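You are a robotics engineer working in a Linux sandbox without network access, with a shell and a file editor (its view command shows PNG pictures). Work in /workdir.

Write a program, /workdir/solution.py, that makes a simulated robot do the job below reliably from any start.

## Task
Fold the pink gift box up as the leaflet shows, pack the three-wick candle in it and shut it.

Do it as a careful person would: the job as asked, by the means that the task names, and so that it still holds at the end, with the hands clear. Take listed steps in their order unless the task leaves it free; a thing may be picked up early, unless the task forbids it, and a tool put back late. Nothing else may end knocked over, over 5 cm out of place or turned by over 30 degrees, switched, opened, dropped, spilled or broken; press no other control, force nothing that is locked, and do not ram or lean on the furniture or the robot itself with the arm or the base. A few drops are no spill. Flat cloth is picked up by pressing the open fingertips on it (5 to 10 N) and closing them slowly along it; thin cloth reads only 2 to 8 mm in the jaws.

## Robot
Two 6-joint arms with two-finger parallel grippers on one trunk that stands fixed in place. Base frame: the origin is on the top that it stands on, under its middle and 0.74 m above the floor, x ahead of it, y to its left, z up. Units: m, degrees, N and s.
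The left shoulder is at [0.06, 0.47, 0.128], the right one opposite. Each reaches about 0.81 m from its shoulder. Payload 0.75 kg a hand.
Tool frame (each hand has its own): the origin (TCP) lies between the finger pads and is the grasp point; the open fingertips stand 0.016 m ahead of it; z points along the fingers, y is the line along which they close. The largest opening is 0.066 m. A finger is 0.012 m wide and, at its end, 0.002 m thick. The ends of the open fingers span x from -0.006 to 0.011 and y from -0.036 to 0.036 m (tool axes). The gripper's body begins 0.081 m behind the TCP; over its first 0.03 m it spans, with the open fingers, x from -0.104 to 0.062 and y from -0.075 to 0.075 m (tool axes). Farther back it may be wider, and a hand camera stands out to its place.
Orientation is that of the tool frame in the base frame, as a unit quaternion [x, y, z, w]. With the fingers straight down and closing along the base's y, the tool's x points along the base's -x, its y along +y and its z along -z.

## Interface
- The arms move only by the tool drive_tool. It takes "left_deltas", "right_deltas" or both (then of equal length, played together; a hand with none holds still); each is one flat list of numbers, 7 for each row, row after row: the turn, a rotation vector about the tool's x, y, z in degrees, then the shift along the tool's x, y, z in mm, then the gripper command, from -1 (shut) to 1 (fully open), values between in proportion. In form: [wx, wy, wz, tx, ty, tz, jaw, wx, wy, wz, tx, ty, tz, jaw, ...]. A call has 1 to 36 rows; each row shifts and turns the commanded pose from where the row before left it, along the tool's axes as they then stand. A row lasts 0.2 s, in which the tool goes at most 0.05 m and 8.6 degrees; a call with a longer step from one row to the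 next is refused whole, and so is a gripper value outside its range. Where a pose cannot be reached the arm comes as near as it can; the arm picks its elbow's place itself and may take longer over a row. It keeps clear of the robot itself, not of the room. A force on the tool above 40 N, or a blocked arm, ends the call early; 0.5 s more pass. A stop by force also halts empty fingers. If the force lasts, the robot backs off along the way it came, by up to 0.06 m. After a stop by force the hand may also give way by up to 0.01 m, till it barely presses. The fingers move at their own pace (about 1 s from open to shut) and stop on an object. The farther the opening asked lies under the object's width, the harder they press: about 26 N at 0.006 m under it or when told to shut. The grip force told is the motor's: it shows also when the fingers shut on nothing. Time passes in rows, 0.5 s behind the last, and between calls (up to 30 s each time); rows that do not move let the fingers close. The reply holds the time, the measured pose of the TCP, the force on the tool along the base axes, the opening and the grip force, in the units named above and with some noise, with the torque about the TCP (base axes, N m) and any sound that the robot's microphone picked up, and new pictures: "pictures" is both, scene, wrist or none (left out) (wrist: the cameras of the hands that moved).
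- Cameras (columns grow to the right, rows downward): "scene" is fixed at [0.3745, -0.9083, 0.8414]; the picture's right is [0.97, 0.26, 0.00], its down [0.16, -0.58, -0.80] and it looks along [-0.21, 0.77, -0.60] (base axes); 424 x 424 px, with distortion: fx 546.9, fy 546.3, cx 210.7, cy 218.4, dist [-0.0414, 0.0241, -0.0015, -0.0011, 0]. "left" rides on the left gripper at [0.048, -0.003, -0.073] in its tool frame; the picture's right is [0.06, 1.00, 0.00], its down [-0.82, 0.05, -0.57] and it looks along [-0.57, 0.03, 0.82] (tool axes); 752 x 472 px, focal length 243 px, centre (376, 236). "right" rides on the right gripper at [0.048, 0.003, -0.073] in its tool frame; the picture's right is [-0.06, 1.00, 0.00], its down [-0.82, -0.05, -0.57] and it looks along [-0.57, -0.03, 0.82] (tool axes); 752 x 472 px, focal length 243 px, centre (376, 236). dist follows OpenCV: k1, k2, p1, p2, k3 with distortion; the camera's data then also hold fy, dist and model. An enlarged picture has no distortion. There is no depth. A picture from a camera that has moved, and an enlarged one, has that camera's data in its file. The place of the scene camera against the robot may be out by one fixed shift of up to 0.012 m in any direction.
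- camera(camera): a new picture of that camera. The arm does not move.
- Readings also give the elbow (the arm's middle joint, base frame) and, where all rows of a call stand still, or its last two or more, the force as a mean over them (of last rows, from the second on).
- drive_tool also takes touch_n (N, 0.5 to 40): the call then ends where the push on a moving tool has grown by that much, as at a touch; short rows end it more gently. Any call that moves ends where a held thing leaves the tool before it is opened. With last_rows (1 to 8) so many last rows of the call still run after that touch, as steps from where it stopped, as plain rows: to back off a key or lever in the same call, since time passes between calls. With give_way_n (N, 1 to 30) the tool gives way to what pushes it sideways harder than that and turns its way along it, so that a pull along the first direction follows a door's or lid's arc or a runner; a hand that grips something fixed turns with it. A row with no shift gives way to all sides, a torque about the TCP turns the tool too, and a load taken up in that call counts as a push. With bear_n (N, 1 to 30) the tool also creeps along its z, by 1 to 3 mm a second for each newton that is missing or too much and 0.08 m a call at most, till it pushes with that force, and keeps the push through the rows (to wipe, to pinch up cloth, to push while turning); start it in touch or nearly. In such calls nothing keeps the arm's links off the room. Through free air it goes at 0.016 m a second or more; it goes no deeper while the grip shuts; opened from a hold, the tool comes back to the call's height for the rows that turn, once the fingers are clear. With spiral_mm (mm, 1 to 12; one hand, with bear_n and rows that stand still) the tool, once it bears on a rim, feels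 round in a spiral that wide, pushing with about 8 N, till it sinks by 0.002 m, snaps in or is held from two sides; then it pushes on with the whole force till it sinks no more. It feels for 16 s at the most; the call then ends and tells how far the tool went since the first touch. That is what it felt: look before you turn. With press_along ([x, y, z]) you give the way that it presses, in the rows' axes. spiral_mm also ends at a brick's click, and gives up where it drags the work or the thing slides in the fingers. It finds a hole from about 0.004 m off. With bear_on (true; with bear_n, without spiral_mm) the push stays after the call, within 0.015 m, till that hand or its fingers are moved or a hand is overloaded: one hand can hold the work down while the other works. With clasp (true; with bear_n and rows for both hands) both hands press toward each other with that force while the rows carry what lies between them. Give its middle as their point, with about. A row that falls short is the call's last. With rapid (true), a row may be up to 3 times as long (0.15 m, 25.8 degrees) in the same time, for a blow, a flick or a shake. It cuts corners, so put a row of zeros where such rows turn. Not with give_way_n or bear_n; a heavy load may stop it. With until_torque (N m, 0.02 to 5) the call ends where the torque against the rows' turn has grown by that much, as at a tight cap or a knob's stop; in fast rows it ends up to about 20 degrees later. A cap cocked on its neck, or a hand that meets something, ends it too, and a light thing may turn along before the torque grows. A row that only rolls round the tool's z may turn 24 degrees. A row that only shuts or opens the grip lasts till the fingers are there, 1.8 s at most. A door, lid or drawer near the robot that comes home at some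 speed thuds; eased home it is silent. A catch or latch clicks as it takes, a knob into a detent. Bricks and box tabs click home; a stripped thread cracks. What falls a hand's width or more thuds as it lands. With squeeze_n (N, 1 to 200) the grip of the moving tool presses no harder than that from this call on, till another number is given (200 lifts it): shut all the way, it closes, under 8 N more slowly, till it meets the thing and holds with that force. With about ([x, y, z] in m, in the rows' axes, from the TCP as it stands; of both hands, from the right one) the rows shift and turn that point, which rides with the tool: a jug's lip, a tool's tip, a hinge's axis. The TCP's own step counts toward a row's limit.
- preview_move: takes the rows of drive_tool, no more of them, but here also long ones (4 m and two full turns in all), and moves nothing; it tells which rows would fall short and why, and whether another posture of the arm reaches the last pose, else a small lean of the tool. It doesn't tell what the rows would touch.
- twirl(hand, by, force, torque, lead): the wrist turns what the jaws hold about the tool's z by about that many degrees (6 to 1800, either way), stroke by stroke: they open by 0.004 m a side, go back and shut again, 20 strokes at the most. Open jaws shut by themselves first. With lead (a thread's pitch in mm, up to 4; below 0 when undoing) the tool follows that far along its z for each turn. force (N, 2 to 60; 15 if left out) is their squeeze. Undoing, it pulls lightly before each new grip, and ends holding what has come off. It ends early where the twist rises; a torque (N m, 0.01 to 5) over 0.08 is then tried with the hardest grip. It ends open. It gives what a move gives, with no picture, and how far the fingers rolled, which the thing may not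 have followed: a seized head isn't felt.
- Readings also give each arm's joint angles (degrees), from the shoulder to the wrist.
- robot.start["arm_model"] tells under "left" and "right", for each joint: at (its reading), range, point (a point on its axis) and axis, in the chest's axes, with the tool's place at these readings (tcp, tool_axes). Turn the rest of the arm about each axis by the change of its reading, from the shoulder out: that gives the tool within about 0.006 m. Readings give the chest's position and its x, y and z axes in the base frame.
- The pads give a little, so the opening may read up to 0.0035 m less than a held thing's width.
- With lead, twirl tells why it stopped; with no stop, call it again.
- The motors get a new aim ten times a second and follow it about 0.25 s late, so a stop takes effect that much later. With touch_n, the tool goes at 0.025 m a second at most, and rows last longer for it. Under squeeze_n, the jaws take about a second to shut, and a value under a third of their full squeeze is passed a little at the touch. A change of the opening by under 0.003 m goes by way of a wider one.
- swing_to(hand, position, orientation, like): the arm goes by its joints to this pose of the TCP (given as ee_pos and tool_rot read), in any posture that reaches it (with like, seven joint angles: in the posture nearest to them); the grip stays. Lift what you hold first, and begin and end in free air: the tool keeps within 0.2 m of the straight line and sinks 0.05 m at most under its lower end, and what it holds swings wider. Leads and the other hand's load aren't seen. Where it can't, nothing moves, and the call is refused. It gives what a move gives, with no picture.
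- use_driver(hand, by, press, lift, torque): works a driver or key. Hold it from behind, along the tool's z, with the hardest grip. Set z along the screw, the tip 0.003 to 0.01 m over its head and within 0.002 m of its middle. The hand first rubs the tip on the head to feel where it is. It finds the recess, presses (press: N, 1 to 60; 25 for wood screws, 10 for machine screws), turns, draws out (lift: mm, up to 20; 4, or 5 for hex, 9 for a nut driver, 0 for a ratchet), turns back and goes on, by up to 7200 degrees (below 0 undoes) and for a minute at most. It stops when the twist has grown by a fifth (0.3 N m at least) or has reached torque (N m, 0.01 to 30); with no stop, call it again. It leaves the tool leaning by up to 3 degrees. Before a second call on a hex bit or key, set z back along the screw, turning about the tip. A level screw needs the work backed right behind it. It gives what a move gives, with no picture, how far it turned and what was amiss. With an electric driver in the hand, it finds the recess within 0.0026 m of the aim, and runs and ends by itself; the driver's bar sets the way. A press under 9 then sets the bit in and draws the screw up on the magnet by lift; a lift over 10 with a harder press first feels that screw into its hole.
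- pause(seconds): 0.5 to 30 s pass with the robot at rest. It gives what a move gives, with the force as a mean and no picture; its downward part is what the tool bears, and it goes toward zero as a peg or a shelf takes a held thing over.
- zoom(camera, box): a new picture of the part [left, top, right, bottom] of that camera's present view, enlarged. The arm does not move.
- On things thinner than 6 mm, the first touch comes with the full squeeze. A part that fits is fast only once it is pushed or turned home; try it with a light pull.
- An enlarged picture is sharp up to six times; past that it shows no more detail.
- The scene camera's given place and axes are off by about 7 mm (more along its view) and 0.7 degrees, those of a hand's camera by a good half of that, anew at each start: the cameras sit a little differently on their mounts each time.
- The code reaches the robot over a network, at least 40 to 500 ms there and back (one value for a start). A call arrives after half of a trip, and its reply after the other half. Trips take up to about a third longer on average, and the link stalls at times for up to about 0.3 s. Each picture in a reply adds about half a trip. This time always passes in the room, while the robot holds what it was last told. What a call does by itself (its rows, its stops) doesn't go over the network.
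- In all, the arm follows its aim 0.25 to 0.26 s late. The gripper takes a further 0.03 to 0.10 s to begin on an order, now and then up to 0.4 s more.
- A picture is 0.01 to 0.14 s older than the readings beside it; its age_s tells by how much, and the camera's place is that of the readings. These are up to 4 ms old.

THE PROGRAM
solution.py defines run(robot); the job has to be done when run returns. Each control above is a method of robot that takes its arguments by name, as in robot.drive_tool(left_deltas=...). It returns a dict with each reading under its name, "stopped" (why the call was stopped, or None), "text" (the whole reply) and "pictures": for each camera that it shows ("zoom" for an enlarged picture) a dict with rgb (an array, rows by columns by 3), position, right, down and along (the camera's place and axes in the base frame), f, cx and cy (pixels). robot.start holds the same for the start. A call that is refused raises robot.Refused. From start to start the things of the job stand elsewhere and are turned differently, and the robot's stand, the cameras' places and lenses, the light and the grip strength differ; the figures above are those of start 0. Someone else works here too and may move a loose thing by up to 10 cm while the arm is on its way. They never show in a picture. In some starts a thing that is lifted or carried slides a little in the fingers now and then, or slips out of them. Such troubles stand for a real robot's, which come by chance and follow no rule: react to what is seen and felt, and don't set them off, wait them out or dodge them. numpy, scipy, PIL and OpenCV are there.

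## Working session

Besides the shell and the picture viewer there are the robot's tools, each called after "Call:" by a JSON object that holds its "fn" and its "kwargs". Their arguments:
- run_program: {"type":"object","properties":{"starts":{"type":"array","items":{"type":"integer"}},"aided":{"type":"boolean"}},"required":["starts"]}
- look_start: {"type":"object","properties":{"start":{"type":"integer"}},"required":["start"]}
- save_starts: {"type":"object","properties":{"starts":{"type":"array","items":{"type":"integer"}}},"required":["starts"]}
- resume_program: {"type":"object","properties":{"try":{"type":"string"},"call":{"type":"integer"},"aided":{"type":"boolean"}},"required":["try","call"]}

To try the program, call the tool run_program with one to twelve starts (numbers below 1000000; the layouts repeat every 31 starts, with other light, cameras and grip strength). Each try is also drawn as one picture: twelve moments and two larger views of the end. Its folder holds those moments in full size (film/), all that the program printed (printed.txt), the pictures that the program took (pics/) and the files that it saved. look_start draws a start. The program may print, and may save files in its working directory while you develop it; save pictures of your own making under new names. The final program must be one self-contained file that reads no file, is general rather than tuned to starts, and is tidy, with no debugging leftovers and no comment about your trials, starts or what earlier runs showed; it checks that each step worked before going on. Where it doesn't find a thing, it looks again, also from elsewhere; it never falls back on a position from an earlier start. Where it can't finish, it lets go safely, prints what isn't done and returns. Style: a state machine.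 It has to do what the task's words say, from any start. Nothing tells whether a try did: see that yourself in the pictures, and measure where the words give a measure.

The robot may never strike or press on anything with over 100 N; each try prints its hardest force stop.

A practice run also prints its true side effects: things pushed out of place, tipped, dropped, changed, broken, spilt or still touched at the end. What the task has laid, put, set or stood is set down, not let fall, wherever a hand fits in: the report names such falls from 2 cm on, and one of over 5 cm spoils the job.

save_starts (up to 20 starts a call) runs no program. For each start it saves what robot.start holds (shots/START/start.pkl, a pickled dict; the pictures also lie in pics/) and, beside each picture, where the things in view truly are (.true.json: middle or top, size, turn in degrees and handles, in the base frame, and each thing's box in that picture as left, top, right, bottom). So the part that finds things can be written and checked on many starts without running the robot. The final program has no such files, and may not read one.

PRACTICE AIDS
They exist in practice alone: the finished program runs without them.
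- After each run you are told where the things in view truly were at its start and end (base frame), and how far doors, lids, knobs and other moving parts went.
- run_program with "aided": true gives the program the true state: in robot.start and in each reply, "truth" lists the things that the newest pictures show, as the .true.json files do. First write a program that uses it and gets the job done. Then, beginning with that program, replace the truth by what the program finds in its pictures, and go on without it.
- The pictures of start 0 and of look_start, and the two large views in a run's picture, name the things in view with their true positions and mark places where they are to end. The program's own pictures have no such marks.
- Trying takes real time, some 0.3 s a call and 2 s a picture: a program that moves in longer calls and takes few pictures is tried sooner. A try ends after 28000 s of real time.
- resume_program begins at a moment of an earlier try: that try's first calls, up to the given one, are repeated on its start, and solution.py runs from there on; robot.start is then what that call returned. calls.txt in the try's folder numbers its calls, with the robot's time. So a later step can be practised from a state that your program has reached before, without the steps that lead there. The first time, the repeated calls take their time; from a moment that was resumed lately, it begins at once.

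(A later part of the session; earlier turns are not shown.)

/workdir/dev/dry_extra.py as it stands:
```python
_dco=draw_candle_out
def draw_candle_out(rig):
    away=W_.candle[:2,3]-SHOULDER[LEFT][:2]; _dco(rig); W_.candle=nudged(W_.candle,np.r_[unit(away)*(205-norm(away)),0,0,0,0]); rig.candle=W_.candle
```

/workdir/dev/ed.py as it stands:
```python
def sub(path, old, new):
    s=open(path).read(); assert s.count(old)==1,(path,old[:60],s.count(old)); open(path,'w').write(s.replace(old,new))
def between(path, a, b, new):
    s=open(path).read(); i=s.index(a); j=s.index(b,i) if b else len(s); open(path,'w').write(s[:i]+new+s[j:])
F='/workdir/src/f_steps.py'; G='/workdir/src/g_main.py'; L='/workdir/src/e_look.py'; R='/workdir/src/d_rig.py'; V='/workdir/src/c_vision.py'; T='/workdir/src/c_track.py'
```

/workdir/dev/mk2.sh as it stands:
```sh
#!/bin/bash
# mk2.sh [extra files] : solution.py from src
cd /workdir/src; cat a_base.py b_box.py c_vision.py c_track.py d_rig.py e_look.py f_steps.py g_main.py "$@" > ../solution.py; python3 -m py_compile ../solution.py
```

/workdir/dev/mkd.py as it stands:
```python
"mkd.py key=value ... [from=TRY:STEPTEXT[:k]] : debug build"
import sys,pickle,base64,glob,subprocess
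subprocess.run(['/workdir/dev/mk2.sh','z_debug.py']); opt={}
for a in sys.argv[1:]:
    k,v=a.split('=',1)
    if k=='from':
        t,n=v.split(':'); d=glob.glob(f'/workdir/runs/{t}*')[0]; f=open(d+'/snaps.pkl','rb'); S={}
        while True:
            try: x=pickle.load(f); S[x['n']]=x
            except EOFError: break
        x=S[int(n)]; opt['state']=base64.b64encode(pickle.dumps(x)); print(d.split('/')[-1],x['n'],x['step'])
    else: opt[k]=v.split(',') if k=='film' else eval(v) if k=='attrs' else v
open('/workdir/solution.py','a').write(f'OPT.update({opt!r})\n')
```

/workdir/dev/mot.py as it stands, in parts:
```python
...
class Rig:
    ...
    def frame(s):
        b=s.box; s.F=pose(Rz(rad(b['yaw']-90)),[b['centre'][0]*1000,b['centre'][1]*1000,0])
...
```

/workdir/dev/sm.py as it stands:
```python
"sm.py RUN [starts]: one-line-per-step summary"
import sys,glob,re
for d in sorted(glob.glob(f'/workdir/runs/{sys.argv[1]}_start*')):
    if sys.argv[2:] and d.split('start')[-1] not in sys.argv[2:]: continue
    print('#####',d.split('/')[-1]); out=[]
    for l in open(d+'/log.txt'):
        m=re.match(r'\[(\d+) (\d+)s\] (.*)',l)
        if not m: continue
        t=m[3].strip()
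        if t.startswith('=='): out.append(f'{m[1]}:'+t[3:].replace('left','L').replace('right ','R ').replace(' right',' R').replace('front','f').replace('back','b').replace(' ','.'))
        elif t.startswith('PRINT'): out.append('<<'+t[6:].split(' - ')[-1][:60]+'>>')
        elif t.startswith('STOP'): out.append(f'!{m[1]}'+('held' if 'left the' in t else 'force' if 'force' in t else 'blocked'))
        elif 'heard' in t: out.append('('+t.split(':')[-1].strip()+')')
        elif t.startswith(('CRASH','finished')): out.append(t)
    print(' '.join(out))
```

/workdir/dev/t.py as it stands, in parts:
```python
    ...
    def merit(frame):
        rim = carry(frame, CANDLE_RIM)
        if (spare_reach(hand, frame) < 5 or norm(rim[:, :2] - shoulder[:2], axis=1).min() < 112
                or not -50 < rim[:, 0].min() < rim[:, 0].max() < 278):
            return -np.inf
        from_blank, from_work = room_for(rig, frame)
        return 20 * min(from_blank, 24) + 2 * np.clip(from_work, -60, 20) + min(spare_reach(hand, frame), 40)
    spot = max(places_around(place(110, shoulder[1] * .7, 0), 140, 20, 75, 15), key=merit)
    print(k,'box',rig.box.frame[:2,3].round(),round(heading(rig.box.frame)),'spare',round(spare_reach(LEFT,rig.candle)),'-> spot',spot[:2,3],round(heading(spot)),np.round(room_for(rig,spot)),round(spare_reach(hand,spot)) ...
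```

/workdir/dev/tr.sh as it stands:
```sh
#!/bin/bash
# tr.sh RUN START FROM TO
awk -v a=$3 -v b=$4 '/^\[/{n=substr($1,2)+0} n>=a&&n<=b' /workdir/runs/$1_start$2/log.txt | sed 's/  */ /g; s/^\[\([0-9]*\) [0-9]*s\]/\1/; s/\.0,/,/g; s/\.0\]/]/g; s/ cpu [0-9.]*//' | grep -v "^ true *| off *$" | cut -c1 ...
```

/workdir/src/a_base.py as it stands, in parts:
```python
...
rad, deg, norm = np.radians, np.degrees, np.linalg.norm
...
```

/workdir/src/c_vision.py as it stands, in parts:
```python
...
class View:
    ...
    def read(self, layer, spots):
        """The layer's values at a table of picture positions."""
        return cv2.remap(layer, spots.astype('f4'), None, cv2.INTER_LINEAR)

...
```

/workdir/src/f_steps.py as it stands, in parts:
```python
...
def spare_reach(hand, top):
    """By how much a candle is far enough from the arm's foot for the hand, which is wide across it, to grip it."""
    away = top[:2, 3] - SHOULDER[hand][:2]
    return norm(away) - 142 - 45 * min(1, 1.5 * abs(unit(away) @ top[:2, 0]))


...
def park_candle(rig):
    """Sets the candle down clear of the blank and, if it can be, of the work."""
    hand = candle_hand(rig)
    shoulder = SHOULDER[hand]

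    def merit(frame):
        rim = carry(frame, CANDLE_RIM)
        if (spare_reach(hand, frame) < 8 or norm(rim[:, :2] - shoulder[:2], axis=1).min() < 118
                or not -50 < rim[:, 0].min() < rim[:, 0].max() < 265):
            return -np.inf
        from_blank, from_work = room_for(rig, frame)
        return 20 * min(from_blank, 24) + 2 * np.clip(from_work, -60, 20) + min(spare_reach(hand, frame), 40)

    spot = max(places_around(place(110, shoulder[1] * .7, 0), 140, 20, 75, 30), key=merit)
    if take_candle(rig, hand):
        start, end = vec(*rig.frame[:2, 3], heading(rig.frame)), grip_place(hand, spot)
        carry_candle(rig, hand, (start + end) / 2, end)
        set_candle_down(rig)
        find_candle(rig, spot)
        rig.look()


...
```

View /workdir/pics/m1.png

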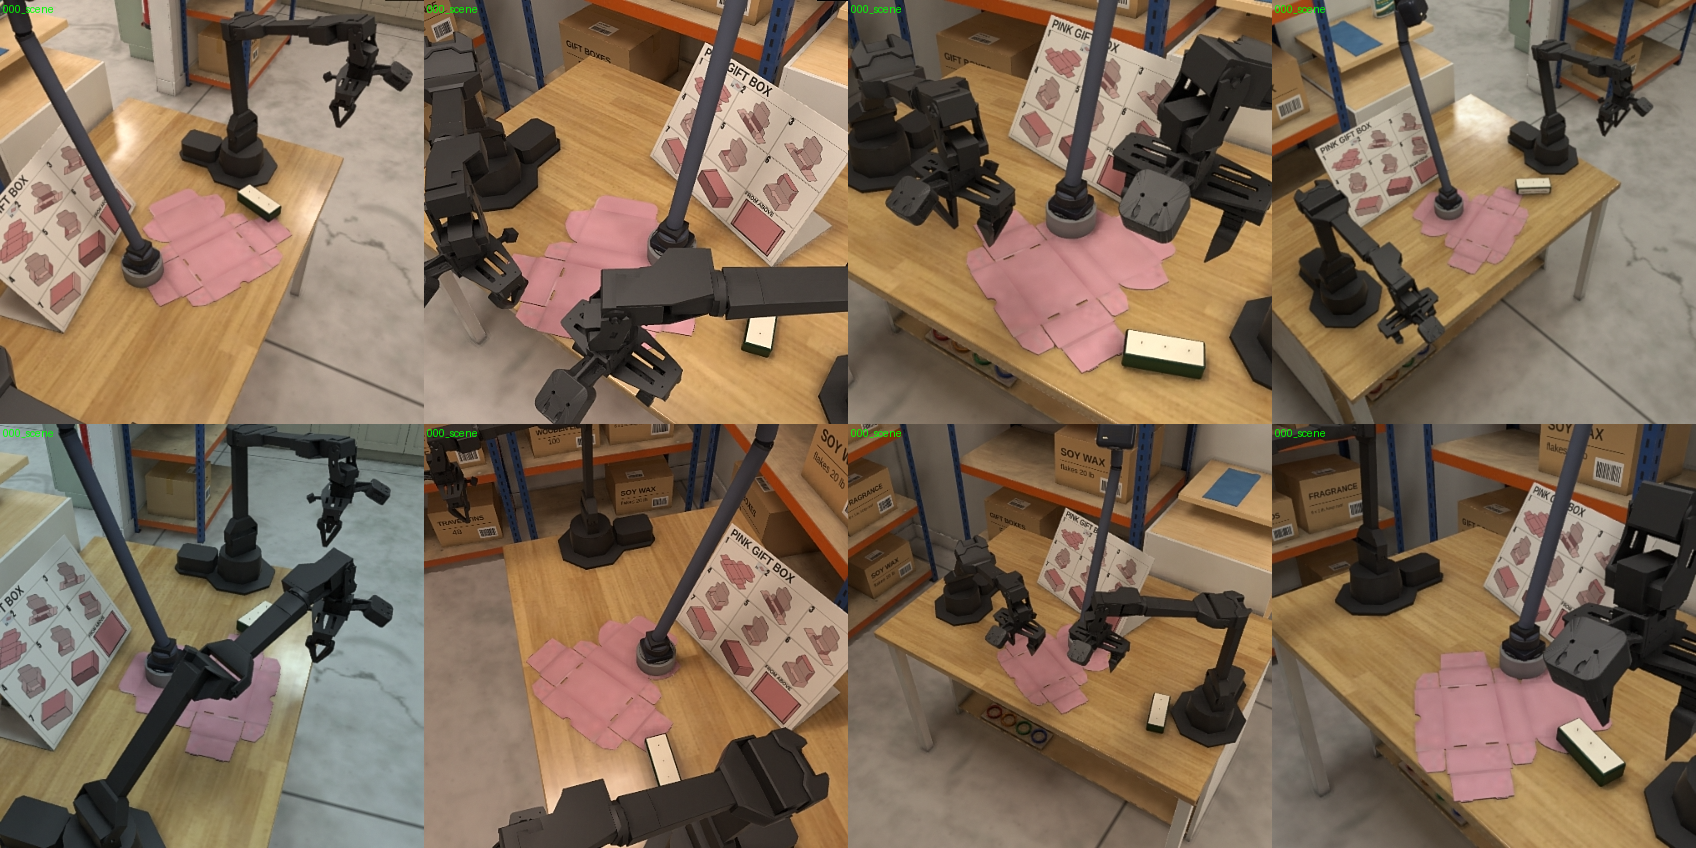

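```bash
cd /workdir && python3 - <<'E'
exec(open('/workdir/dev/ed.py').read())
sub(F,"spare_reach(hand, frame) < 8 or norm(rim[:, :2] - shoulder[:2], axis=1).min() < 118","spare_reach(hand, frame) < 5 or norm(rim[:, :2] - shoulder[:2], axis=1).min() < 115")
sub(F,"rim[:, 0].max() < 265","rim[:, 0].max() < 278")
sub(F,"+ min(spare_reach(hand, frame), 40)","+ min(spare_reach(hand, frame), 30) + min(frame[0, 3], 30)")
sub(F,"140, 20, 75, 30), key","140, 20, 75, 15), key")
E
dev/mk2.sh; (python3 dev/dry2.py 8 s 2>&1 | grep -v "raise_wall\|roll_side:\|fold_ear:\|right_back\|^-- " | cut -c1-150 >/tmp/a &  python3 dev/dry2.py 23 s 2>&1 | grep -v "raise_wall\|roll_side:\|fold_ear:\|right_back\|^-- " | cut -c1-150 >/tmp/b; wait); cat /tmp/a /tmp/b; python3 dev/mkd.py truth=1
```

```text
#15 move park_candle:1429>take_candle:1352 l:elbow=-150
#16 move park_candle:1429>take_candle:1354 l:elbow=-150
#196 move raise_side:1205 l:wrist/candle=-2
#198 move raise_side:1207 l:wrist/candle=2
#234 move pack_candle:1455 l:rail/lid=-2 l:rail/tuck=-2
#235 move pack_candle:1456 l:rail/lid=-3 l:rail/tuck=4
#236 move pack_candle:1458 l:rail/lid=-3 l:f+/front=4 l:rail/tuck=11
#241 move fold_wing:1503>overfold_wing:1485>hold:1107 l:f+/candle=8
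#253 move shut_lid:1546>take_lid:1510>overfold_wing:1485>hold:1107 r:f-/candle=8
#271 move shut_lid:1553>press_lid:1561 r:f-/tuck=-6 r:f+/tuck=-4
#272 move shut_lid:1553>press_lid:1562 r:cam/tuck=-8 r:rail/right wing=-7 r:rail/tuck=-4 r:cam/lid=5
#273 move shut_lid:1553>press_lid:1563 r:cam/tuck=-2 r:rail/tuck=-2 r:rail/right wing=1 r:cam/lid=5
The candle is packed and the box is shut.
calls 275 time 816
#21 move park_candle:1432>set_candle_down:1389 l:elbow=-150
#22 move park_candle:1432>set_candle_down:1390 l:elbow=-150
#234 move pack_candle:1455 l:rail/lid=-2 l:rail/tuck=-2
#235 move pack_candle:1456 l:rail/lid=-3 l:rail/tuck=4
#236 move pack_candle:1458 l:rail/lid=-3 l:f+/front=4 l:rail/tuck=11
#241 move fold_wing:1503>overfold_wing:1485>hold:1107 l:f+/candle=8
#253 move shut_lid:1546>take_lid:1510>overfold_wing:1485>hold:1107 r:f-/candle=8
#271 move shut_lid:1553>press_lid:1561 r:f-/tuck=-6 r:f+/tuck=-4
#272 move shut_lid:1553>press_lid:1562 r:cam/tuck=-8 r:rail/right wing=-7 r:rail/tuck=-4 r:cam/lid=5
#273 move shut_lid:1553>press_lid:1563 r:cam/tuck=-2 r:rail/tuck=-2 r:rail/right wing=1 r:cam/lid=5
The candle is packed and the box is shut.
calls 275 time 819
```

Call:
{"fn": "run_program", "kwargs": {"starts": [6,29,13,11,9,17], "aided": true}}

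```text
start 6: the program ran to its end; ended at 666 s after 347 calls; force stops 0; side effects: none; picture: runs/067_start6/film.png
truly, at the start (base frame, m): pink gift box middle [0.197, 0.041, 0.002], turned 58.0 degrees; three-wick candle middle [0.078, 0.297, 0.017], turned 7.0 degrees; pink gift box inside top [0.193, 0.043, 0.003], turned 58.0 degrees; pink gift box right inner wall middle [0.288, 0.189, 0.002], turned to 0.0 degrees (shut 90.0, open 0.0); pink gift box right wall top middle [0.273, 0.164, 0.002], turned to 0.0 degrees (shut 90.0, open 0.0); pink gift box right back ear middle [0.187, 0.175, 0.002], turned to 0.0 degrees (shut 90.0, open 0.0); pink gift box right lid wing middle [0.111, 0.207, 0.002], turned to 0.0 degrees (shut 90.0, open 0.0); pink gift box right outer wall middle [0.257, 0.139, 0.002], turned to -0.0 degrees (shut 90.0, open 0.0)
truly, at the end (base frame, m): pink gift box middle [0.205, 0.004, 0.002], turned 91.0 degrees; three-wick candle middle [0.024, 0.249, 0.017], turned -151.0 degrees; pink gift box inside top [0.201, 0.004, 0.003], turned 91.0 degrees; pink gift box left wall top middle [0.207, -0.117, 0.047], turned to 31.0 degrees (shut 90.0, open 0.0); pink gift box left inner wall middle [0.207, -0.094, 0.061], turned to 71.7 degrees (shut 90.0, open 0.0); pink gift box right lid wing middle [0.132, 0.099, 0.107], turned to 0.1 degrees (shut 90.0, open 0.0); pink gift box left lid wing middle [0.15, -0.085, 0.109], turned to 53.4 degrees (shut 90.0, open 0.0); pink gift box right inner wall middle [0.202, 0.178, 0.002], turned to -0.0 degrees (shut 90.0, open 0.0); pink gift box right front ear middle [0.243, 0.092, 0.033], turned to 83.3 degrees (shut 90.0, open 0.0); pink gift box right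 wall top middle [0.203, 0.149, 0.002], turned to 0.4 degrees (shut 90.0, open 0.0); pink gift box left front ear middle [0.246, -0.083, 0.033], turned to 84.2 degrees (shut 90.0, open 0.0); pink gift box left outer wall middle [0.207, -0.1, 0.023], turned to 52.5 degrees (shut 90.0, open 0.0); pink gift box right outer wall middle [0.203, 0.119, 0.002], turned to 0.4 degrees (shut 90.0, open 0.0); pink gift box right back ear middle [0.168, 0.093, 0.03], turned to 78.2 degrees (shut 90.0, open 0.0); pink gift box left back ear middle [0.171, -0.086, 0.03], turned to 79.5 degrees (shut 90.0, open 0.0); pink gift box lid middle [0.134, 0.003, 0.106], turned to 0.1 degrees (shut 90.0, open 0.0)
truly, parts that move: pink gift box right inner wall turns from 90 (shut) to 0 (open) degrees: 0 at the start, 0 to 0 on the way, -0 at the end; pink gift box right wall top turns from 90 (shut) to 0 (open) degrees: 0 at the start, 0 to 1 on the way, 0.4 at the end; pink gift box right back ear turns from 90 (shut) to 0 (open) degrees: 0 at the start, -41.6 to 154.5 on the way, 78.2 at the end; pink gift box right lid wing turns from 90 (shut) to 0 (open) degrees: 0 at the start, 0 to 0.2 on the way, 0.1 at the end; pink gift box right outer wall turns from 90 (shut) to 0 (open) degrees: -0 at the start, -0.8 to 1 on the way, 0.4 at the end; pink gift box right front ear turns from 90 (shut) to 0 (open) degrees: -0 at the start, -1.7 to 164.7 on the way, 83.3 at the end; pink gift box back wall turns from 90 (shut) to 0 (open) degrees: -0 at the start, -0.1 to 153.5 on the way, 80.5 at the end; pink gift box front wall turns from 90 (shut) to 0 (open) degrees: 0 at the start, 0 to 137.1 on the way, 72 at the end

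start 29: the program ran to its end; ended at 641 s after 293 calls; force stops 0; side effects: none; picture: runs/067_start29/film.png
truly, at the start (base frame, m): pink gift box middle [0.222, -0.014, 0.002], turned 89.0 degrees; three-wick candle middle [0.108, 0.269, 0.017], turned 28.0 degrees; pink gift box inside top [0.218, -0.014, 0.003], turned 89.0 degrees; pink gift box left front ear middle [0.3, -0.123, 0.002], turned to -0.0 degrees (shut 90.0, open 0.0); pink gift box front wall middle [0.302, -0.014, 0.002], turned to 0.0 degrees (shut 90.0, open 0.0); pink gift box left outer wall middle [0.22, -0.129, 0.002], turned to -0.0 degrees (shut 90.0, open 0.0); pink gift box left wall top middle [0.22, -0.158, 0.002], turned to 0.0 degrees (shut 90.0, open 0.0); pink gift box right front ear middle [0.302, 0.094, 0.002], turned to -0.0 degrees (shut 90.0, open 0.0); pink gift box left inner wall middle [0.22, -0.188, 0.002], turned to 0.0 degrees (shut 90.0, open 0.0); pink gift box left back ear middle [0.141, -0.121, 0.002], turned to 0.0 degrees (shut 90.0, open 0.0); pink gift box right outer wall middle [0.223, 0.101, 0.002], turned to -0.0 degrees (shut 90.0, open 0.0); pink gift box back wall middle [0.141, -0.013, 0.002], turned to -0.0 degrees (shut 90.0, open 0.0); pink gift box right inner wall middle [0.223, 0.161, 0.002], turned to 0.0 degrees (shut 90.0, open 0.0); pink gift box right wall top middle [0.223, 0.131, 0.002], turned to 0.0 degrees (shut 90.0, open 0.0); pink gift box right back ear middle [0.143, 0.096, 0.002], turned to 0.0 degrees (shut 90.0, open 0.0); pink gift box left lid wing middle [0.06, -0.108, 0.002], turned to 0.0 degrees (shut 90.0, open 0.0)
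truly, at the end (base frame, m): pink gift box middle [0.217, 0.006, 0.002], turned 92.0 degrees; three-wick candle middle [0.041, 0.254, 0.017], turned 29.0 degrees; pink gift box inside top [0.213, 0.006, 0.003], turned 92.0 degrees; pink gift box left wall top middle [0.221, -0.116, 0.046], turned to 29.7 degrees (shut 90.0, open 0.0); pink gift box left inner wall middle [0.22, -0.095, 0.064], turned to 65.3 degrees (shut 90.0, open 0.0); pink gift box right inner wall middle [0.212, 0.181, 0.003], turned to -0.0 degrees (shut 90.0, open 0.0); pink gift box right front ear middle [0.254, 0.094, 0.032], turned to 87.5 degrees (shut 90.0, open 0.0); pink gift box left lid wing middle [0.143, -0.09, 0.106], turned to 24.3 degrees (shut 90.0, open 0.0); pink gift box right wall top middle [0.213, 0.151, 0.002], turned to 0.4 degrees (shut 90.0, open 0.0); pink gift box right lid wing middle [0.13, 0.1, 0.104], turned to 0.1 degrees (shut 90.0, open 0.0); pink gift box left outer wall middle [0.221, -0.099, 0.022], turned to 50.9 degrees (shut 90.0, open 0.0); pink gift box left front ear middle [0.259, -0.079, 0.032], turned to 85.9 degrees (shut 90.0, open 0.0); pink gift box right outer wall middle [0.214, 0.121, 0.002], turned to 0.5 degrees (shut 90.0, open 0.0); pink gift box right back ear middle [0.175, 0.096, 0.032], turned to 76.4 degrees (shut 90.0, open 0.0); pink gift box left back ear middle [0.181, -0.085, 0.032], turned to 76.9 degrees (shut 90.0, open 0.0); pink gift box front wall middle [0.279, 0.008, 0.027], turned to 72.9 degrees (shut 90.0, open 0.0)
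truly, parts that move: pink gift box left front ear turns from 90 (shut) to 0 (open) degrees: -0 at the start, -26 to 167.4 on the way, 85.9 at the end; pink gift box front wall turns from 90 (shut) to 0 (open) degrees: 0 at the start, 0 to 137.7 on the way, 72.9 at the end; pink gift box left outer wall turns from 90 (shut) to 0 (open) degrees: -0 at the start, -0.1 to 90.5 on the way, 50.9 at the end; pink gift box left wall top turns from 90 (shut) to 0 (open) degrees: 0 at the start, 0 to 50.2 on the way, 29.7 at the end; pink gift box right front ear turns from 90 (shut) to 0 (open) degrees: -0 at the start, -2 to 168 on the way, 87.5 at the end; pink gift box left inner wall turns from 90 (shut) to 0 (open) degrees: 0 at the start, 0 to 113.3 on the way, 65.3 at the end; pink gift box left back ear turns from 90 (shut) to 0 (open) degrees: 0 at the start, -37.4 to 150.6 on the way, 76.9 at the end; pink gift box right outer wall turns from 90 (shut) to 0 (open) degrees: -0 at the start, -0.1 to 1 on the way, 0.5 at the end

start 13: the program ran to its end; ended at 670 s after 302 calls; force stops 0; side effects: none; picture: runs/067_start13/film.png
truly, at the start (base frame, m): pink gift box middle [0.149, -0.143, 0.002], turned 55.0 degrees; three-wick candle middle [0.079, 0.267, 0.017], turned 147.0 degrees; pink gift box inside top [0.146, -0.141, 0.003], turned 55.0 degrees; pink gift box right inner wall middle [0.249, 0.0, 0.002], turned to 0.0 degrees (shut 90.0, open 0.0); pink gift box right wall top middle [0.232, -0.024, 0.002], turned to 0.0 degrees (shut 90.0, open 0.0); pink gift box right outer wall middle [0.215, -0.049, 0.002], turned to -0.0 degrees (shut 90.0, open 0.0); pink gift box right front ear middle [0.276, -0.1, 0.002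], turned to -0.0 degrees (shut 90.0, open 0.0); pink gift box right back ear middle [0.146, -0.009, 0.002], turned to 0.0 degrees (shut 90.0, open 0.0); pink gift box right lid wing middle [0.072, 0.027, 0.002], turned to 0.0 degrees (shut 90.0, open 0.0); pink gift box front wall middle [0.215, -0.189, 0.002], turned to 0.0 degrees (shut 90.0, open 0.0); pink gift box back wall middle [0.083, -0.097, 0.002], turned to -0.0 degrees (shut 90.0, open 0.0); pink gift box lid middle [0.018, -0.053, 0.002], turned to -0.0 degrees (shut 90.0, open 0.0); pink gift box left front ear middle [0.152, -0.278, 0.002], turned to -0.0 degrees (shut 90.0, open 0.0); pink gift box left outer wall middle [0.084, -0.238, 0.002], turned to -0.0 degrees (shut 90.0, open 0.0); pink gift box left back ear middle [0.022, -0.187, 0.002], turned to 0.0 degrees (shut 90.0, open 0.0); pink gift box left lid wing middle [-0.037, -0.131, 0.002], turned to 0.0 degrees (shut 90.0, open 0.0)
truly, at the end (base frame, m): pink gift box middle [0.21, 0.011, 0.002], turned 91.0 degrees; three-wick candle middle [0.028, 0.25, 0.017], turned 29.0 degrees; pink gift box inside top [0.206, 0.011, 0.003], turned 91.0 degrees; pink gift box left wall top middle [0.213, -0.108, 0.048], turned to 32.1 degrees (shut 90.0, open 0.0); pink gift box right lid wing middle [0.137, 0.106, 0.107], turned to 0.2 degrees (shut 90.0, open 0.0); pink gift box right inner wall middle [0.206, 0.186, 0.003], turned to -0.0 degrees (shut 90.0, open 0.0); pink gift box right front ear middle [0.247, 0.099, 0.033], turned to 86.5 degrees (shut 90.0, open 0.0); pink gift box left inner wall middle [0.213, -0.083, 0.06], turned to 74.0 degrees (shut 90.0, open 0.0); pink gift box left lid wing middle [0.158, -0.077, 0.109], turned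 to 59.2 degrees (shut 90.0, open 0.0); pink gift box right wall top middle [0.206, 0.156, 0.002], turned to 0.4 degrees (shut 90.0, open 0.0); pink gift box right outer wall middle [0.207, 0.126, 0.002], turned to 0.5 degrees (shut 90.0, open 0.0); pink gift box right back ear middle [0.173, 0.101, 0.03], turned to 76.2 degrees (shut 90.0, open 0.0); pink gift box left outer wall middle [0.213, -0.092, 0.023], turned to 54.4 degrees (shut 90.0, open 0.0); pink gift box left front ear middle [0.251, -0.075, 0.033], turned to 84.5 degrees (shut 90.0, open 0.0); pink gift box left back ear middle [0.178, -0.078, 0.03], turned to 80.6 degrees (shut 90.0, open 0.0); pink gift box lid middle [0.14, 0.01, 0.106], turned to -0.2 degrees (shut 90.0, open 0.0)
truly, parts that move: pink gift box right inner wall turns from 90 (shut) to 0 (open) degrees: 0 at the start, 0 to 0 on the way, -0 at the end; pink gift box right wall top turns from 90 (shut) to 0 (open) degrees: 0 at the start, 0 to 1 on the way, 0.4 at the end; pink gift box right outer wall turns from 90 (shut) to 0 (open) degrees: -0 at the start, -1 to 2.1 on the way, 0.5 at the end; pink gift box right front ear turns from 90 (shut) to 0 (open) degrees: -0 at the start, -1.7 to 168.8 on the way, 86.5 at the end; pink gift box right back ear turns from 90 (shut) to 0 (open) degrees: 0 at the start, -56.7 to 148.9 on the way, 76.2 at the end; pink gift box right lid wing turns from 90 (shut) to 0 (open) degrees: 0 at the start, 0 to 0.3 on the way, 0.2 at the end; pink gift box front wall turns from 90 (shut) to 0 (open) degrees: 0 at the start, 0 to 137.3 on the way, 72.6 at the end; pink gift box back wall turns from 90 (shut) to 0 (open) degrees: -0 at the start, -0 to 156.5 on the way, 81.7 at the end

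start 11: the program ran to its end; ended at 748 s after 391 calls; force stops 3, the hardest at 45 N; side effects: none; picture: runs/067_start11/film.png
truly, at the start (base frame, m): pink gift box middle [0.198, -0.065, 0.002], turned 121.0 degrees; three-wick candle middle [0.241, 0.304, 0.017], turned 40.0 degrees; pink gift box left front ear middle [0.321, -0.117, 0.002], turned to -0.0 degrees (shut 90.0, open 0.0); pink gift box front wall middle [0.266, -0.024, 0.002], turned to 0.0 degrees (shut 90.0, open 0.0); pink gift box left outer wall middle [0.257, -0.164, 0.002], turned to -0.0 degrees (shut 90.0, open 0.0); pink gift box left wall top middle [0.272, -0.189, 0.002], turned to 0.0 degrees (shut 90.0, open 0.0); pink gift box left inner wall middle [0.287, -0.214, 0.002], turned to 0.0 degrees (shut 90.0, open 0.0); pink gift box left back ear middle [0.185, -0.199, 0.002], turned to 0.0 degrees (shut 90.0, open 0.0); pink gift box right front ear middle [0.21, 0.069, 0.002], turned to -0.0 degrees (shut 90.0, open 0.0); pink gift box back wall middle [0.128, -0.106, 0.002], turned to -0.0 degrees (shut 90.0, open 0.0); pink gift box right outer wall middle [0.139, 0.034, 0.002], turned to -0.0 degrees (shut 90.0, open 0.0); pink gift box left lid wing middle [0.109, -0.23, 0.002], turned to 0.0 degrees (shut 90.0, open 0.0); pink gift box right back ear middle [0.074, -0.013, 0.002], turned to 0.0 degrees (shut 90.0, open 0.0); pink gift box lid middle [0.061, -0.147, 0.002], turned to -0.0 degrees (shut 90.0, open 0.0); pink gift box tuck flap middle [-0.004, -0.186, 0.002], turned to -0.0 degrees (shut 90.0, open 0.0)
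truly, at the end (base frame, m): pink gift box middle [0.212, -0.007, 0.002], turned 91.0 degrees; three-wick candle middle [0.025, 0.248, 0.017], turned -151.0 degrees; pink gift box inside top [0.208, -0.007, 0.003], turned 91.0 degrees; pink gift box left lid wing middle [0.16, -0.103, 0.108], turned to 15.4 degrees (shut 90.0, open 0.0); pink gift box right inner wall middle [0.211, 0.093, 0.065], turned to 34.4 degrees (shut 90.0, open 0.0); pink gift box right wall top middle [0.211, 0.114, 0.046], turned to 56.7 degrees (shut 90.0, open 0.0); pink gift box right lid wing middle [0.153, 0.089, 0.108], turned to 0.0 degrees (shut 90.0, open 0.0); pink gift box left wall top middle [0.213, -0.092, 0.055], turned to 87.4 degrees (shut 90.0, open 0.0); pink gift box left outer wall middle [0.213, -0.095, 0.028], turned to 89.5 degrees (shut 90.0, open 0.0); pink gift box left inner wall middle [0.213, -0.088, 0.029], turned to 91.9 degrees (shut 90.0, open 0.0); pink gift box right outer wall middle [0.211, 0.099, 0.022], turned to 50.6 degrees (shut 90.0, open 0.0); pink gift box right front ear middle [0.241, 0.08, 0.027], turned to 86.7 degrees (shut 90.0, open 0.0); pink gift box left back ear middle [0.181, -0.092, 0.028], turned to 89.4 degrees (shut 90.0, open 0.0); pink gift box right back ear middle [0.179, 0.08, 0.028], turned to 84.3 degrees (shut 90.0, open 0.0); pink gift box tuck flap middle [0.152, -0.007, 0.182], turned to -0.1 degrees (shut 90.0, open 0.0); pink gift box lid middle [0.154, -0.007, 0.107], turned to 1.1 degrees (shut 90.0, open 0.0)
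truly, parts that move: pink gift box left front ear turns from 90 (shut) to 0 (open) degrees: -0 at the start, -26.9 to 166.4 on the way, 89.5 at the end; pink gift box front wall turns from 90 (shut) to 0 (open) degrees: 0 at the start, 0 to 137.2 on the way, 90.4 at the end; pink gift box left outer wall turns from 90 (shut) to 0 (open) degrees: -0 at the start, -0.1 to 90.5 on the way, 89.5 at the end; pink gift box left wall top turns from 90 (shut) to 0 (open) degrees: 0 at the start, 0 to 88.9 on the way, 87.4 at the end; pink gift box left inner wall turns from 90 (shut) to 0 (open) degrees: 0 at the start, -0.1 to 109.2 on the way, 91.9 at the end; pink gift box left back ear turns from 90 (shut) to 0 (open) degrees: 0 at the start, -32.8 to 158.2 on the way, 89.4 at the end; pink gift box right front ear turns from 90 (shut) to 0 (open) degrees: -0 at the start, -1.6 to 165.9 on the way, 86.7 at the end; pink gift box back wall turns from 90 (shut) to 0 (open) degrees: -0 at the start, -0 to 151.1 on the way, 87.4 at the end

start 9: the program ran to its end; ended at 690 s after 351 calls; force stops 0; side effects: none; picture: runs/067_start9/film.png
truly, at the start (base frame, m): pink gift box middle [0.156, -0.062, 0.002], turned 66.0 degrees; three-wick candle middle [0.136, 0.343, 0.017], turned 17.0 degrees; pink gift box inside top [0.153, -0.06, 0.003], turned 66.0 degrees; pink gift box right front ear middle [0.273, 0.004, 0.002], turned to -0.0 degrees (shut 90.0, open 0.0); pink gift box front wall middle [0.229, -0.095, 0.002], turned to 0.0 degrees (shut 90.0, open 0.0); pink gift box right outer wall middle [0.204, 0.043, 0.002], turned to -0.0 degrees (shut 90.0, open 0.0); pink gift box right wall top middle [0.216, 0.07, 0.002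], turned to 0.0 degrees (shut 90.0, open 0.0); pink gift box right inner wall middle [0.229, 0.096, 0.002], turned to 0.0 degrees (shut 90.0, open 0.0); pink gift box right back ear middle [0.129, 0.069, 0.002], turned to 0.0 degrees (shut 90.0, open 0.0); pink gift box left front ear middle [0.184, -0.194, 0.002], turned to -0.0 degrees (shut 90.0, open 0.0); pink gift box back wall middle [0.083, -0.029, 0.002], turned to -0.0 degrees (shut 90.0, open 0.0); pink gift box left outer wall middle [0.109, -0.167, 0.002], turned to -0.0 degrees (shut 90.0, open 0.0); pink gift box left wall top middle [0.097, -0.194, 0.002], turned to 0.0 degrees (shut 90.0, open 0.0); pink gift box right lid wing middle [0.05, 0.092, 0.002], turned to 0.0 degrees (shut 90.0, open 0.0); pink gift box left back ear middle [0.04, -0.128, 0.002], turned to 0.0 degrees (shut 90.0, open 0.0); pink gift box lid middle [0.011, 0.004, 0.002], turned to -0.0 degrees (shut 90.0, open 0.0)
truly, at the end (base frame, m): pink gift box middle [0.215, 0.005, 0.002], turned 91.0 degrees; three-wick candle middle [0.032, 0.249, 0.017], turned -151.0 degrees; pink gift box inside top [0.211, 0.005, 0.003], turned 91.0 degrees; pink gift box left wall top middle [0.217, -0.116, 0.047], turned to 30.5 degrees (shut 90.0, open 0.0); pink gift box left inner wall middle [0.216, -0.093, 0.062], turned to 71.4 degrees (shut 90.0, open 0.0); pink gift box right lid wing middle [0.142, 0.1, 0.107], turned to 0.2 degrees (shut 90.0, open 0.0); pink gift box left lid wing middle [0.159, -0.084, 0.109], turned to 52.4 degrees (shut 90.0, open 0.0); pink gift box right inner wall middle [0.212, 0.179, 0.003], turned to -0.0 degrees (shut 90.0, open 0.0); pink gift box right front ear middle [0.253, 0.093, 0.033],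 turned to 83.3 degrees (shut 90.0, open 0.0); pink gift box right wall top middle [0.213, 0.15, 0.002], turned to 0.4 degrees (shut 90.0, open 0.0); pink gift box left front ear middle [0.256, -0.082, 0.033], turned to 84.1 degrees (shut 90.0, open 0.0); pink gift box left outer wall middle [0.216, -0.099, 0.023], turned to 52.3 degrees (shut 90.0, open 0.0); pink gift box right outer wall middle [0.213, 0.12, 0.002], turned to 0.5 degrees (shut 90.0, open 0.0); pink gift box right back ear middle [0.178, 0.095, 0.03], turned to 76.1 degrees (shut 90.0, open 0.0); pink gift box left back ear middle [0.181, -0.085, 0.03], turned to 79.3 degrees (shut 90.0, open 0.0); pink gift box lid middle [0.143, 0.004, 0.106], turned to -0.1 degrees (shut 90.0, open 0.0)
truly, parts that move: pink gift box right front ear turns from 90 (shut) to 0 (open) degrees: -0 at the start, -1.4 to 164.2 on the way, 83.3 at the end; pink gift box front wall turns from 90 (shut) to 0 (open) degrees: 0 at the start, 0 to 136.8 on the way, 71.9 at the end; pink gift box right outer wall turns from 90 (shut) to 0 (open) degrees: -0 at the start, -0.5 to 1 on the way, 0.5 at the end; pink gift box right wall top turns from 90 (shut) to 0 (open) degrees: 0 at the start, 0 to 1 on the way, 0.4 at the end; pink gift box right inner wall turns from 90 (shut) to 0 (open) degrees: 0 at the start, 0 to 0 on the way, -0 at the end; pink gift box right back ear turns from 90 (shut) to 0 (open) degrees: 0 at the start, -39.2 to 151 on the way, 76.1 at the end; pink gift box left front ear turns from 90 (shut) to 0 (open) degrees: -0 at the start, -26.5 to 165 on the way, 84.1 at the end; pink gift box back wall turns from 90 (shut) to 0 (open) degrees: -0 at the start, -0 to 153.1 on the way, 80.4 at the end

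start 17: the program ran to its end; ended at 568 s after 292 calls; force stops 0; side effects: none; picture: runs/067_start17/film.png
truly, at the start (base frame, m): pink gift box middle [0.159, 0.041, 0.002], turned 64.0 degrees; three-wick candle middle [0.202, 0.293, 0.019], turned -68.0 degrees; pink gift box inside top [0.155, 0.043, 0.003], turned 64.0 degrees; pink gift box front wall middle [0.231, 0.006, 0.002], turned to -0.0 degrees (shut 90.0, open 0.0); pink gift box right front ear middle [0.278, 0.104, 0.002], turned to -0.0 degrees (shut 90.0, open 0.0); pink gift box left front ear middle [0.182, -0.091, 0.002], turned to -0.0 degrees (shut 90.0, open 0.0); pink gift box right outer wall middle [0.21, 0.145, 0.002], turned to 0.0 degrees (shut 90.0, open 0.0); pink gift box right wall top middle [0.223, 0.172, 0.002], turned to -0.0 degrees (shut 90.0, open 0.0); pink gift box left outer wall middle [0.108, -0.062, 0.002], turned to -0.0 degrees (shut 90.0, open 0.0); pink gift box right inner wall middle [0.236, 0.198, 0.002], turned to -0.0 degrees (shut 90.0, open 0.0); pink gift box left wall top middle [0.095, -0.089, 0.002], turned to -0.0 degrees (shut 90.0, open 0.0); pink gift box back wall middle [0.087, 0.077, 0.002], turned to 0.0 degrees (shut 90.0, open 0.0); pink gift box right back ear middle [0.136, 0.174, 0.002], turned to 0.0 degrees (shut 90.0, open 0.0); pink gift box left inner wall middle [0.082, -0.115, 0.002], turned to -0.0 degrees (shut 90.0, open 0.0); pink gift box left back ear middle [0.04, -0.021, 0.002], turned to 0.0 degrees (shut 90.0, open 0.0); pink gift box lid middle [0.016, 0.112, 0.002], turned to 0.0 degrees (shut 90.0, open 0.0)
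truly, at the end (base frame, m): pink gift box middle [0.211, 0.006, 0.002], turned 91.0 degrees; three-wick candle middle [0.254, 0.432, 0.017], turned -90.0 degrees; pink gift box inside top [0.207, 0.006, 0.003], turned 91.0 degrees; pink gift box left wall top middle [0.213, -0.115, 0.047], turned to 30.3 degrees (shut 90.0, open 0.0); pink gift box left inner wall middle [0.213, -0.093, 0.062], turned to 70.5 degrees (shut 90.0, open 0.0); pink gift box left lid wing middle [0.155, -0.084, 0.109], turned to 50.0 degrees (shut 90.0, open 0.0); pink gift box right inner wall middle [0.207, 0.18, 0.003], turned to -0.0 degrees (shut 90.0, open 0.0); pink gift box right lid wing middle [0.137, 0.101, 0.107], turned to 0.1 degrees (shut 90.0, open 0.0); pink gift box right front ear middle [0.248, 0.095, 0.033], turned to 84.1 degrees (shut 90.0, open 0.0); pink gift box right wall top middle [0.207, 0.151, 0.002], turned to 0.5 degrees (shut 90.0, open 0.0); pink gift box left front ear middle [0.252, -0.08, 0.033], turned to 83.2 degrees (shut 90.0, open 0.0); pink gift box left outer wall middle [0.213, -0.098, 0.022], turned to 51.6 degrees (shut 90.0, open 0.0); pink gift box right outer wall middle [0.208, 0.121, 0.002], turned to 0.6 degrees (shut 90.0, open 0.0); pink gift box right back ear middle [0.173, 0.095, 0.03], turned to 78.1 degrees (shut 90.0, open 0.0); pink gift box left back ear middle [0.177, -0.083, 0.03], turned to 80.6 degrees (shut 90.0, open 0.0); pink gift box lid middle [0.139, 0.005, 0.105], turned to -0.3 degrees (shut 90.0, open 0.0)
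truly, parts that move: pink gift box front wall turns from 90 (shut) to 0 (open) degrees: -0 at the start, -0 to 137.7 on the way, 72.4 at the end; pink gift box right front ear turns from 90 (shut) to 0 (open) degrees: -0 at the start, -2.5 to 165.3 on the way, 84.1 at the end; pink gift box left front ear turns from 90 (shut) to 0 (open) degrees: -0 at the start, -25.7 to 164.4 on the way, 83.2 at the end; pink gift box right outer wall turns from 90 (shut) to 0 (open) degrees: 0 at the start, -0.4 to 1 on the way, 0.6 at the end; pink gift box right wall top turns from 90 (shut) to 0 (open) degrees: -0 at the start, -0.1 to 1.1 on the way, 0.5 at the end; pink gift box left outer wall turns from 90 (shut) to 0 (open) degrees: -0 at the start, -0.1 to 90.6 on the way, 51.6 at the end; pink gift box right inner wall turns from 90 (shut) to 0 (open) degrees: -0 at the start, -0 to -0 on the way, -0 at the end; pink gift box left wall top turns from 90 (shut) to 0 (open) degrees: -0 at the start, -0 to 57 on the way, 30.3 at the end
```

```bash
cd /workdir; python3 dev/sm.py 067 | cut -c1-1200; dev/tr.sh 067 29 206 262
```

```text
##### 067_start11
0:find_blank 17:find_candle 21:drag_blank 34:park_candle 54:survey_again 67:flip_ear.f 82:raise_wall.f 100:slide_to_b_station 112:flip_ear.b 127:raise_wall.b 158:fold_ear.L.f 174:fold_ear.L.b 182:fold_ear.R.f 200:fold_ear.R.b 208:raise_side.R 227:roll_side.R !240held !241held 248:seat_side.R 259:roll_side.R !271force !273force !274force <<stopped in row 11 (right hand): the force on the tool passed>> 274:recover 282:roll_side.R 311:seat_side.R (click, click) 321:raise_side.L 342:roll_side.L !347held 355:seat_side.L 366:seat_side.L 377:seat_side.L 388:seat_side.L <<Not done: seat_side left>> finished Rfear=90 fro=90 Rout=90 Rtop=87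 Rinn=92 Rbear=89 Lfear=87 bac=87 Lout=51 Rwin=15 Lbear=84 Linn=34 Ltop=57
##### 067_start13
0:find_blank 17:find_candle 22:drag_blank 35:park_candle 45:park_candle 65:survey_again 78:flip_ear.f 92:raise_wall.f 110:slide_to_b_station 122:flip_ear.b 136:raise_wall.b 167:fold_ear.L.f 183:fold_ear.L.b 191:fold_ear.R.f 209:fold_ear.R.b 217:raise_side.R 236:roll_side.R 257:roll_side.R 278:roll_side.R 299:roll_side.R <<Not done: roll_side right>> finished Lfear=86 Lbear=76 fro=73 bac=82 Rfear=84 Rout=54 Rbear=81 Rwin=59 Rinn=74 Rtop=32
##### 067_start17
0:find_blank 17:find_candle 21:park_candle 41:drag_blank 54:survey_again 67:flip_ear.f 81:raise_wall.f 99:slide_to_b_station 111:flip_ear.b 126:raise_wall.b 157:fold_ear.L.f 173:fold_ear.L.b 181:fold_ear.R.f 199:fold_ear.R.b 207:raise_side.R 226:roll_side.R 247:roll_side.R 268:roll_side.R 289:roll_side.R <<Not done: roll_side right>> finished fro=72 Lfear=84 Rfear=83 Rout=52 Rtop=30 bac=80 Lbear=78 Rinn=70 Rbear=81 Rwin=50
##### 067_start29
0:find_blank 17:find_candle 22:drag_blank 35:park_candle 55:survey_again 68:flip_ear.f 82:raise_wall.f 100:slide_to_b_station 112:flip_ear.b 127:raise_wall.b 158:fold_ear.L.f 174:fold_ear.L.b 182:fold_ear.R.f 200:fold_ear.R.b 208:raise_side.R 227:roll_side.R 248:roll_side.R 269:roll_side.R 290:roll_side.R <<Not done: roll_side right>> finished Rfear=86 fro=73 Rout=51 Rtop=30 Lfear=88 Rinn=65 Rbear=77 bac=73 Lbear=76 Rwin=24
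##### 067_start6
0:find_blank 17:find_candle 22:drag_blank 35:draw_candle_out 46:draw_candle_out 57:draw_candle_out 68:park_candle 88:survey_again 101:flip_ear.f 115:raise_wall.f 133:slide_to_b_station 145:flip_ear.b 167:flip_ear.b 181:raise_wall.b 212:fold_ear.L.f 228:fold_ear.L.b 236:fold_ear.R.f 254:fold_ear.R.b 262:raise_side.R 281:roll_side.R 302:roll_side.R !315held 323:roll_side.R 344:roll_side.R <<Not done: roll_side right>> finished Lbear=78 Lfear=83 bac=80 fro=72 Rbear=80 Rout=52 Rwin=53 Rfear=84 Rinn=72 Rtop=31
##### 067_start9
0:find_blank 17:find_candle 22:drag_blank 35:draw_candle_out 46:draw_candle_out 57:park_candle 67:park_candle 77:park_candle 97:survey_again 110:flip_ear.f 133:raise_wall.f 151:slide_to_b_station 163:flip_ear.b 185:raise_wall.b 216:fold_ear.L.f 232:fold_ear.L.b 240:fold_ear.R.f 258:fold_ear.R.b 266:raise_side.R 285:roll_side.R 306:roll_side.R 327:roll_side.R 348:roll_side.R <<Not done: roll_side right>> finished Lfear=83 fro=72 Lbear=76 Rfear=84 bac=80 Rout=52 Rtop=30 Rbear=79 Rinn=71 Rwin=52
207 . fold_ear:1156 | l g2 e[4,3,2] F[-2,6,12] | r g66 e[0,0,-4] F[3,3,-5]
208 track 3 prior [214.9, 2.3, 0.2] got [218.2, 8.2, -2] true [225, 9, -3] 
 true Rbear=77 bac=70 | off 
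208 == raise_side right
210 . right_back_wall:1164 | r g0 e[-1,1,1] F[0,-11,0]
211 . right_back_wall:1165 fro=93 bac=93 Rwin=32 lid=11 box[228, 8, -1] | l g2 e[5,3,2] F[3,0,12] | r g0 e[4,-1,1] F[-9,-9,0]
212 . right_back_wall:1166 fro=91 bac=89 Rwin=13 lid=2 | l g2 e[4,3,2] F[7,-8,16] | r g0 e[1,-1,4] F[4,11,-2]
213 . right_back_wall:1167 | r g0 e[-1,-1,0] F[-8,-5,-1]
215 . right_back_wall:1168 | l g2 e[4,3,2] F[5,-4,14] | r g66 e[0,1,0] F[-4,-2,-4]
216 track 3 prior [218.2, 8.2, -2] got [220.6, 6.6, -0.4] true [227, 8, -1] 
 true bac=89 Rwin=13 | off tuc=-3
218 . raise_side:1205 | r g51 e[1,-1,-1] F[0,1,4]
219 . raise_side:1206 fro=77 bac=86 box[218, 6, -1] | l g2 e[-2,2,-6] F[-1,2,-8]
220 . raise_side:1207 | r g50 e[1,-1,2] F[-6,-8,4]
221 . raise_side:1209 fro=89 Rout=25 Rtop=8 Rinn=6 box[221, 7, -1] | l g2 e[-1,3,2] F[0,-5,14] | r g50 e[2,-1,1] F[0,1,-9]
222 . raise_side:1210 Rfear=90 Rout=90 Rtop=50 Rinn=13 Rbear=90 bac=81 | l g2 e[-1,2,2] F[2,-2,18] | r g41 e[1,-1,-1] F[-6,-13,1]
223 . raise_side:1212 Rfear=86 Rout=47 Rtop=23 Rinn=2 Rbear=78 | l g2 e[-1,2,2] F[0,-3,16] | r g41 e[3,0,1] F[8,9,-1]
224 . raise_side:1214 | r g41 e[1,-1,3] F[0,2,-8]
226 . raise_side:1215 | l g2 e[-1,2,1] F[0,-3,14] | r g66 e[-1,2,-6] F[1,3,-7]
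227 track 3 prior [220.6, 6.6, -0.4] got [213.9, 5.7, -0.5] true [221, 7, -1] 
 true fro=89 Rout=47 Rtop=23 bac=81 | off tuc=-3
227 == roll_side right
229 . right_back_wall:1164 | r g0 e[0,-1,2] F[-1,-10,1]
230 . right_back_wall:1165 Rfear=88 fro=93 Rout=44 Rbear=88 bac=93 Rwin=37 lid=7 | l g2 e[-1,2,1] F[1,-2,10] | r g0 e[2,-1,1] F[-9,-9,1]
231 . right_back_wall:1166 fro=90 Rbear=84 bac=89 Rwin=16 lid=2 | l g2 e[-1,3,1] F[-4,5,11] | r g0 e[-1,0,2] F[5,11,-1]
232 . right_back_wall:1167 Rfear=86 | r g0 e[1,0,1] F[-8,-4,-1]
234 . right_back_wall:1168 | l g2 e[-1,3,1] F[-4,3,11] | r g43 e[-1,2,-2] F[-3,-2,-6]
235 track 3 prior [213.9, 5.7, -0.5] got [215.1, 5.6, -0.2] true [222, 7, -1] 
 true Rout=44 Rbear=84 bac=88 Rwin=16 | off Rbear=-7 tuc=-3
237 . roll_side:1239 | r g50 e[-1,0,1] F[2,-1,5]
238 . roll_side:1241 Rfear=89 Rout=88 Rtop=48 Rinn=80 Rbear=91 bac=72 Rwin=29 | l g2 e[0,3,1] F[-1,-4,15] | r g45 e[4,3,-1] F[-3,-5,4]
239 . roll_side:1243 Rtop=45 Rinn=91 Rbear=89 | r g38 e[3,-2,2] F[-5,-11,5]
240 . roll_side:1243 Rtop=39 Rinn=105 | r g31 e[3,-3,7] F[7,11,16]
241 . roll_side:1243 Rtop=36 Rinn=112 | r g27 e[3,-6,10] F[7,14,11]
242 . roll_side:1245 Rinn=109 | r g28 e[3,-11,13] F[8,23,11]
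243 . roll_side:1245 | r g28 e[3,-11,15] F[2,11,20]
244 . roll_side:1245 Rtop=38 | r g27 e[3,-11,16] F[-1,9,24]
245 . roll_side:1247 Rfear=86 Rout=51 Rtop=30 Rinn=63 Rbear=77 | r g40 e[3,1,-2] F[7,11,0]
247 . roll_side:1248 | l g2 e[0,2,1] F[0,-2,14] | r g66 e[0,1,-5] F[2,4,-6]
248 track 3 prior [215.1, 5.6, -0.2] got [215.4, 5.8, 0] true [222, 7, -1] 
 true Rout=51 Rtop=30 Rinn=63 Rbear=77 bac=74 Rwin=29 | off Rwin=-12 tuc=-4
248 == roll_side right
250 . right_back_wall:1164 | r g0 e[3,-3,2] F[-2,-10,0]
251 . right_back_wall:1165 bac=78 | l g2 e[0,3,1] F[1,2,13] | r g0 e[5,1,1] F[-7,-7,0]
252 . right_back_wall:1166 bac=68 Rwin=25 | l g2 e[0,3,1] F[0,0,12] | r g0 e[0,1,0] F[6,10,-3]
253 . right_back_wall:1167 | r g0 e[0,1,1] F[-8,-5,-2]
255 . right_back_wall:1168 | l g2 e[0,3,1] F[0,0,13] | r g66 e[-1,1,-1] F[-4,-1,-6]
256 track 3 prior [215.4, 5.8, 0] got [216.5, 5.7, 0.3] true [223, 7, -1] 
 true bac=67 Rwin=25 | off Rwin=-9 tuc=-3
258 . roll_side:1239 | r g66 e[0,-1,1] F[2,0,6]
259 . roll_side:1241 Rfear=89 Rout=88 Rtop=19 Rinn=101 Rbear=93 | l g2 e[0,3,1] F[-1,-4,11] | r g44 e[1,1,4] F[-7,-10,6]
260 . roll_side:1243 Rtop=24 Rinn=110 Rbear=89 | r g38 e[1,-2,4] F[-5,-10,5]
261 . roll_side:1243 Rtop=27 Rinn=111 | r g33 e[1,-5,9] F[7,12,21]
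262 . roll_side:1243 | r g31 e[1,-8,13] F[6,16,13]
```

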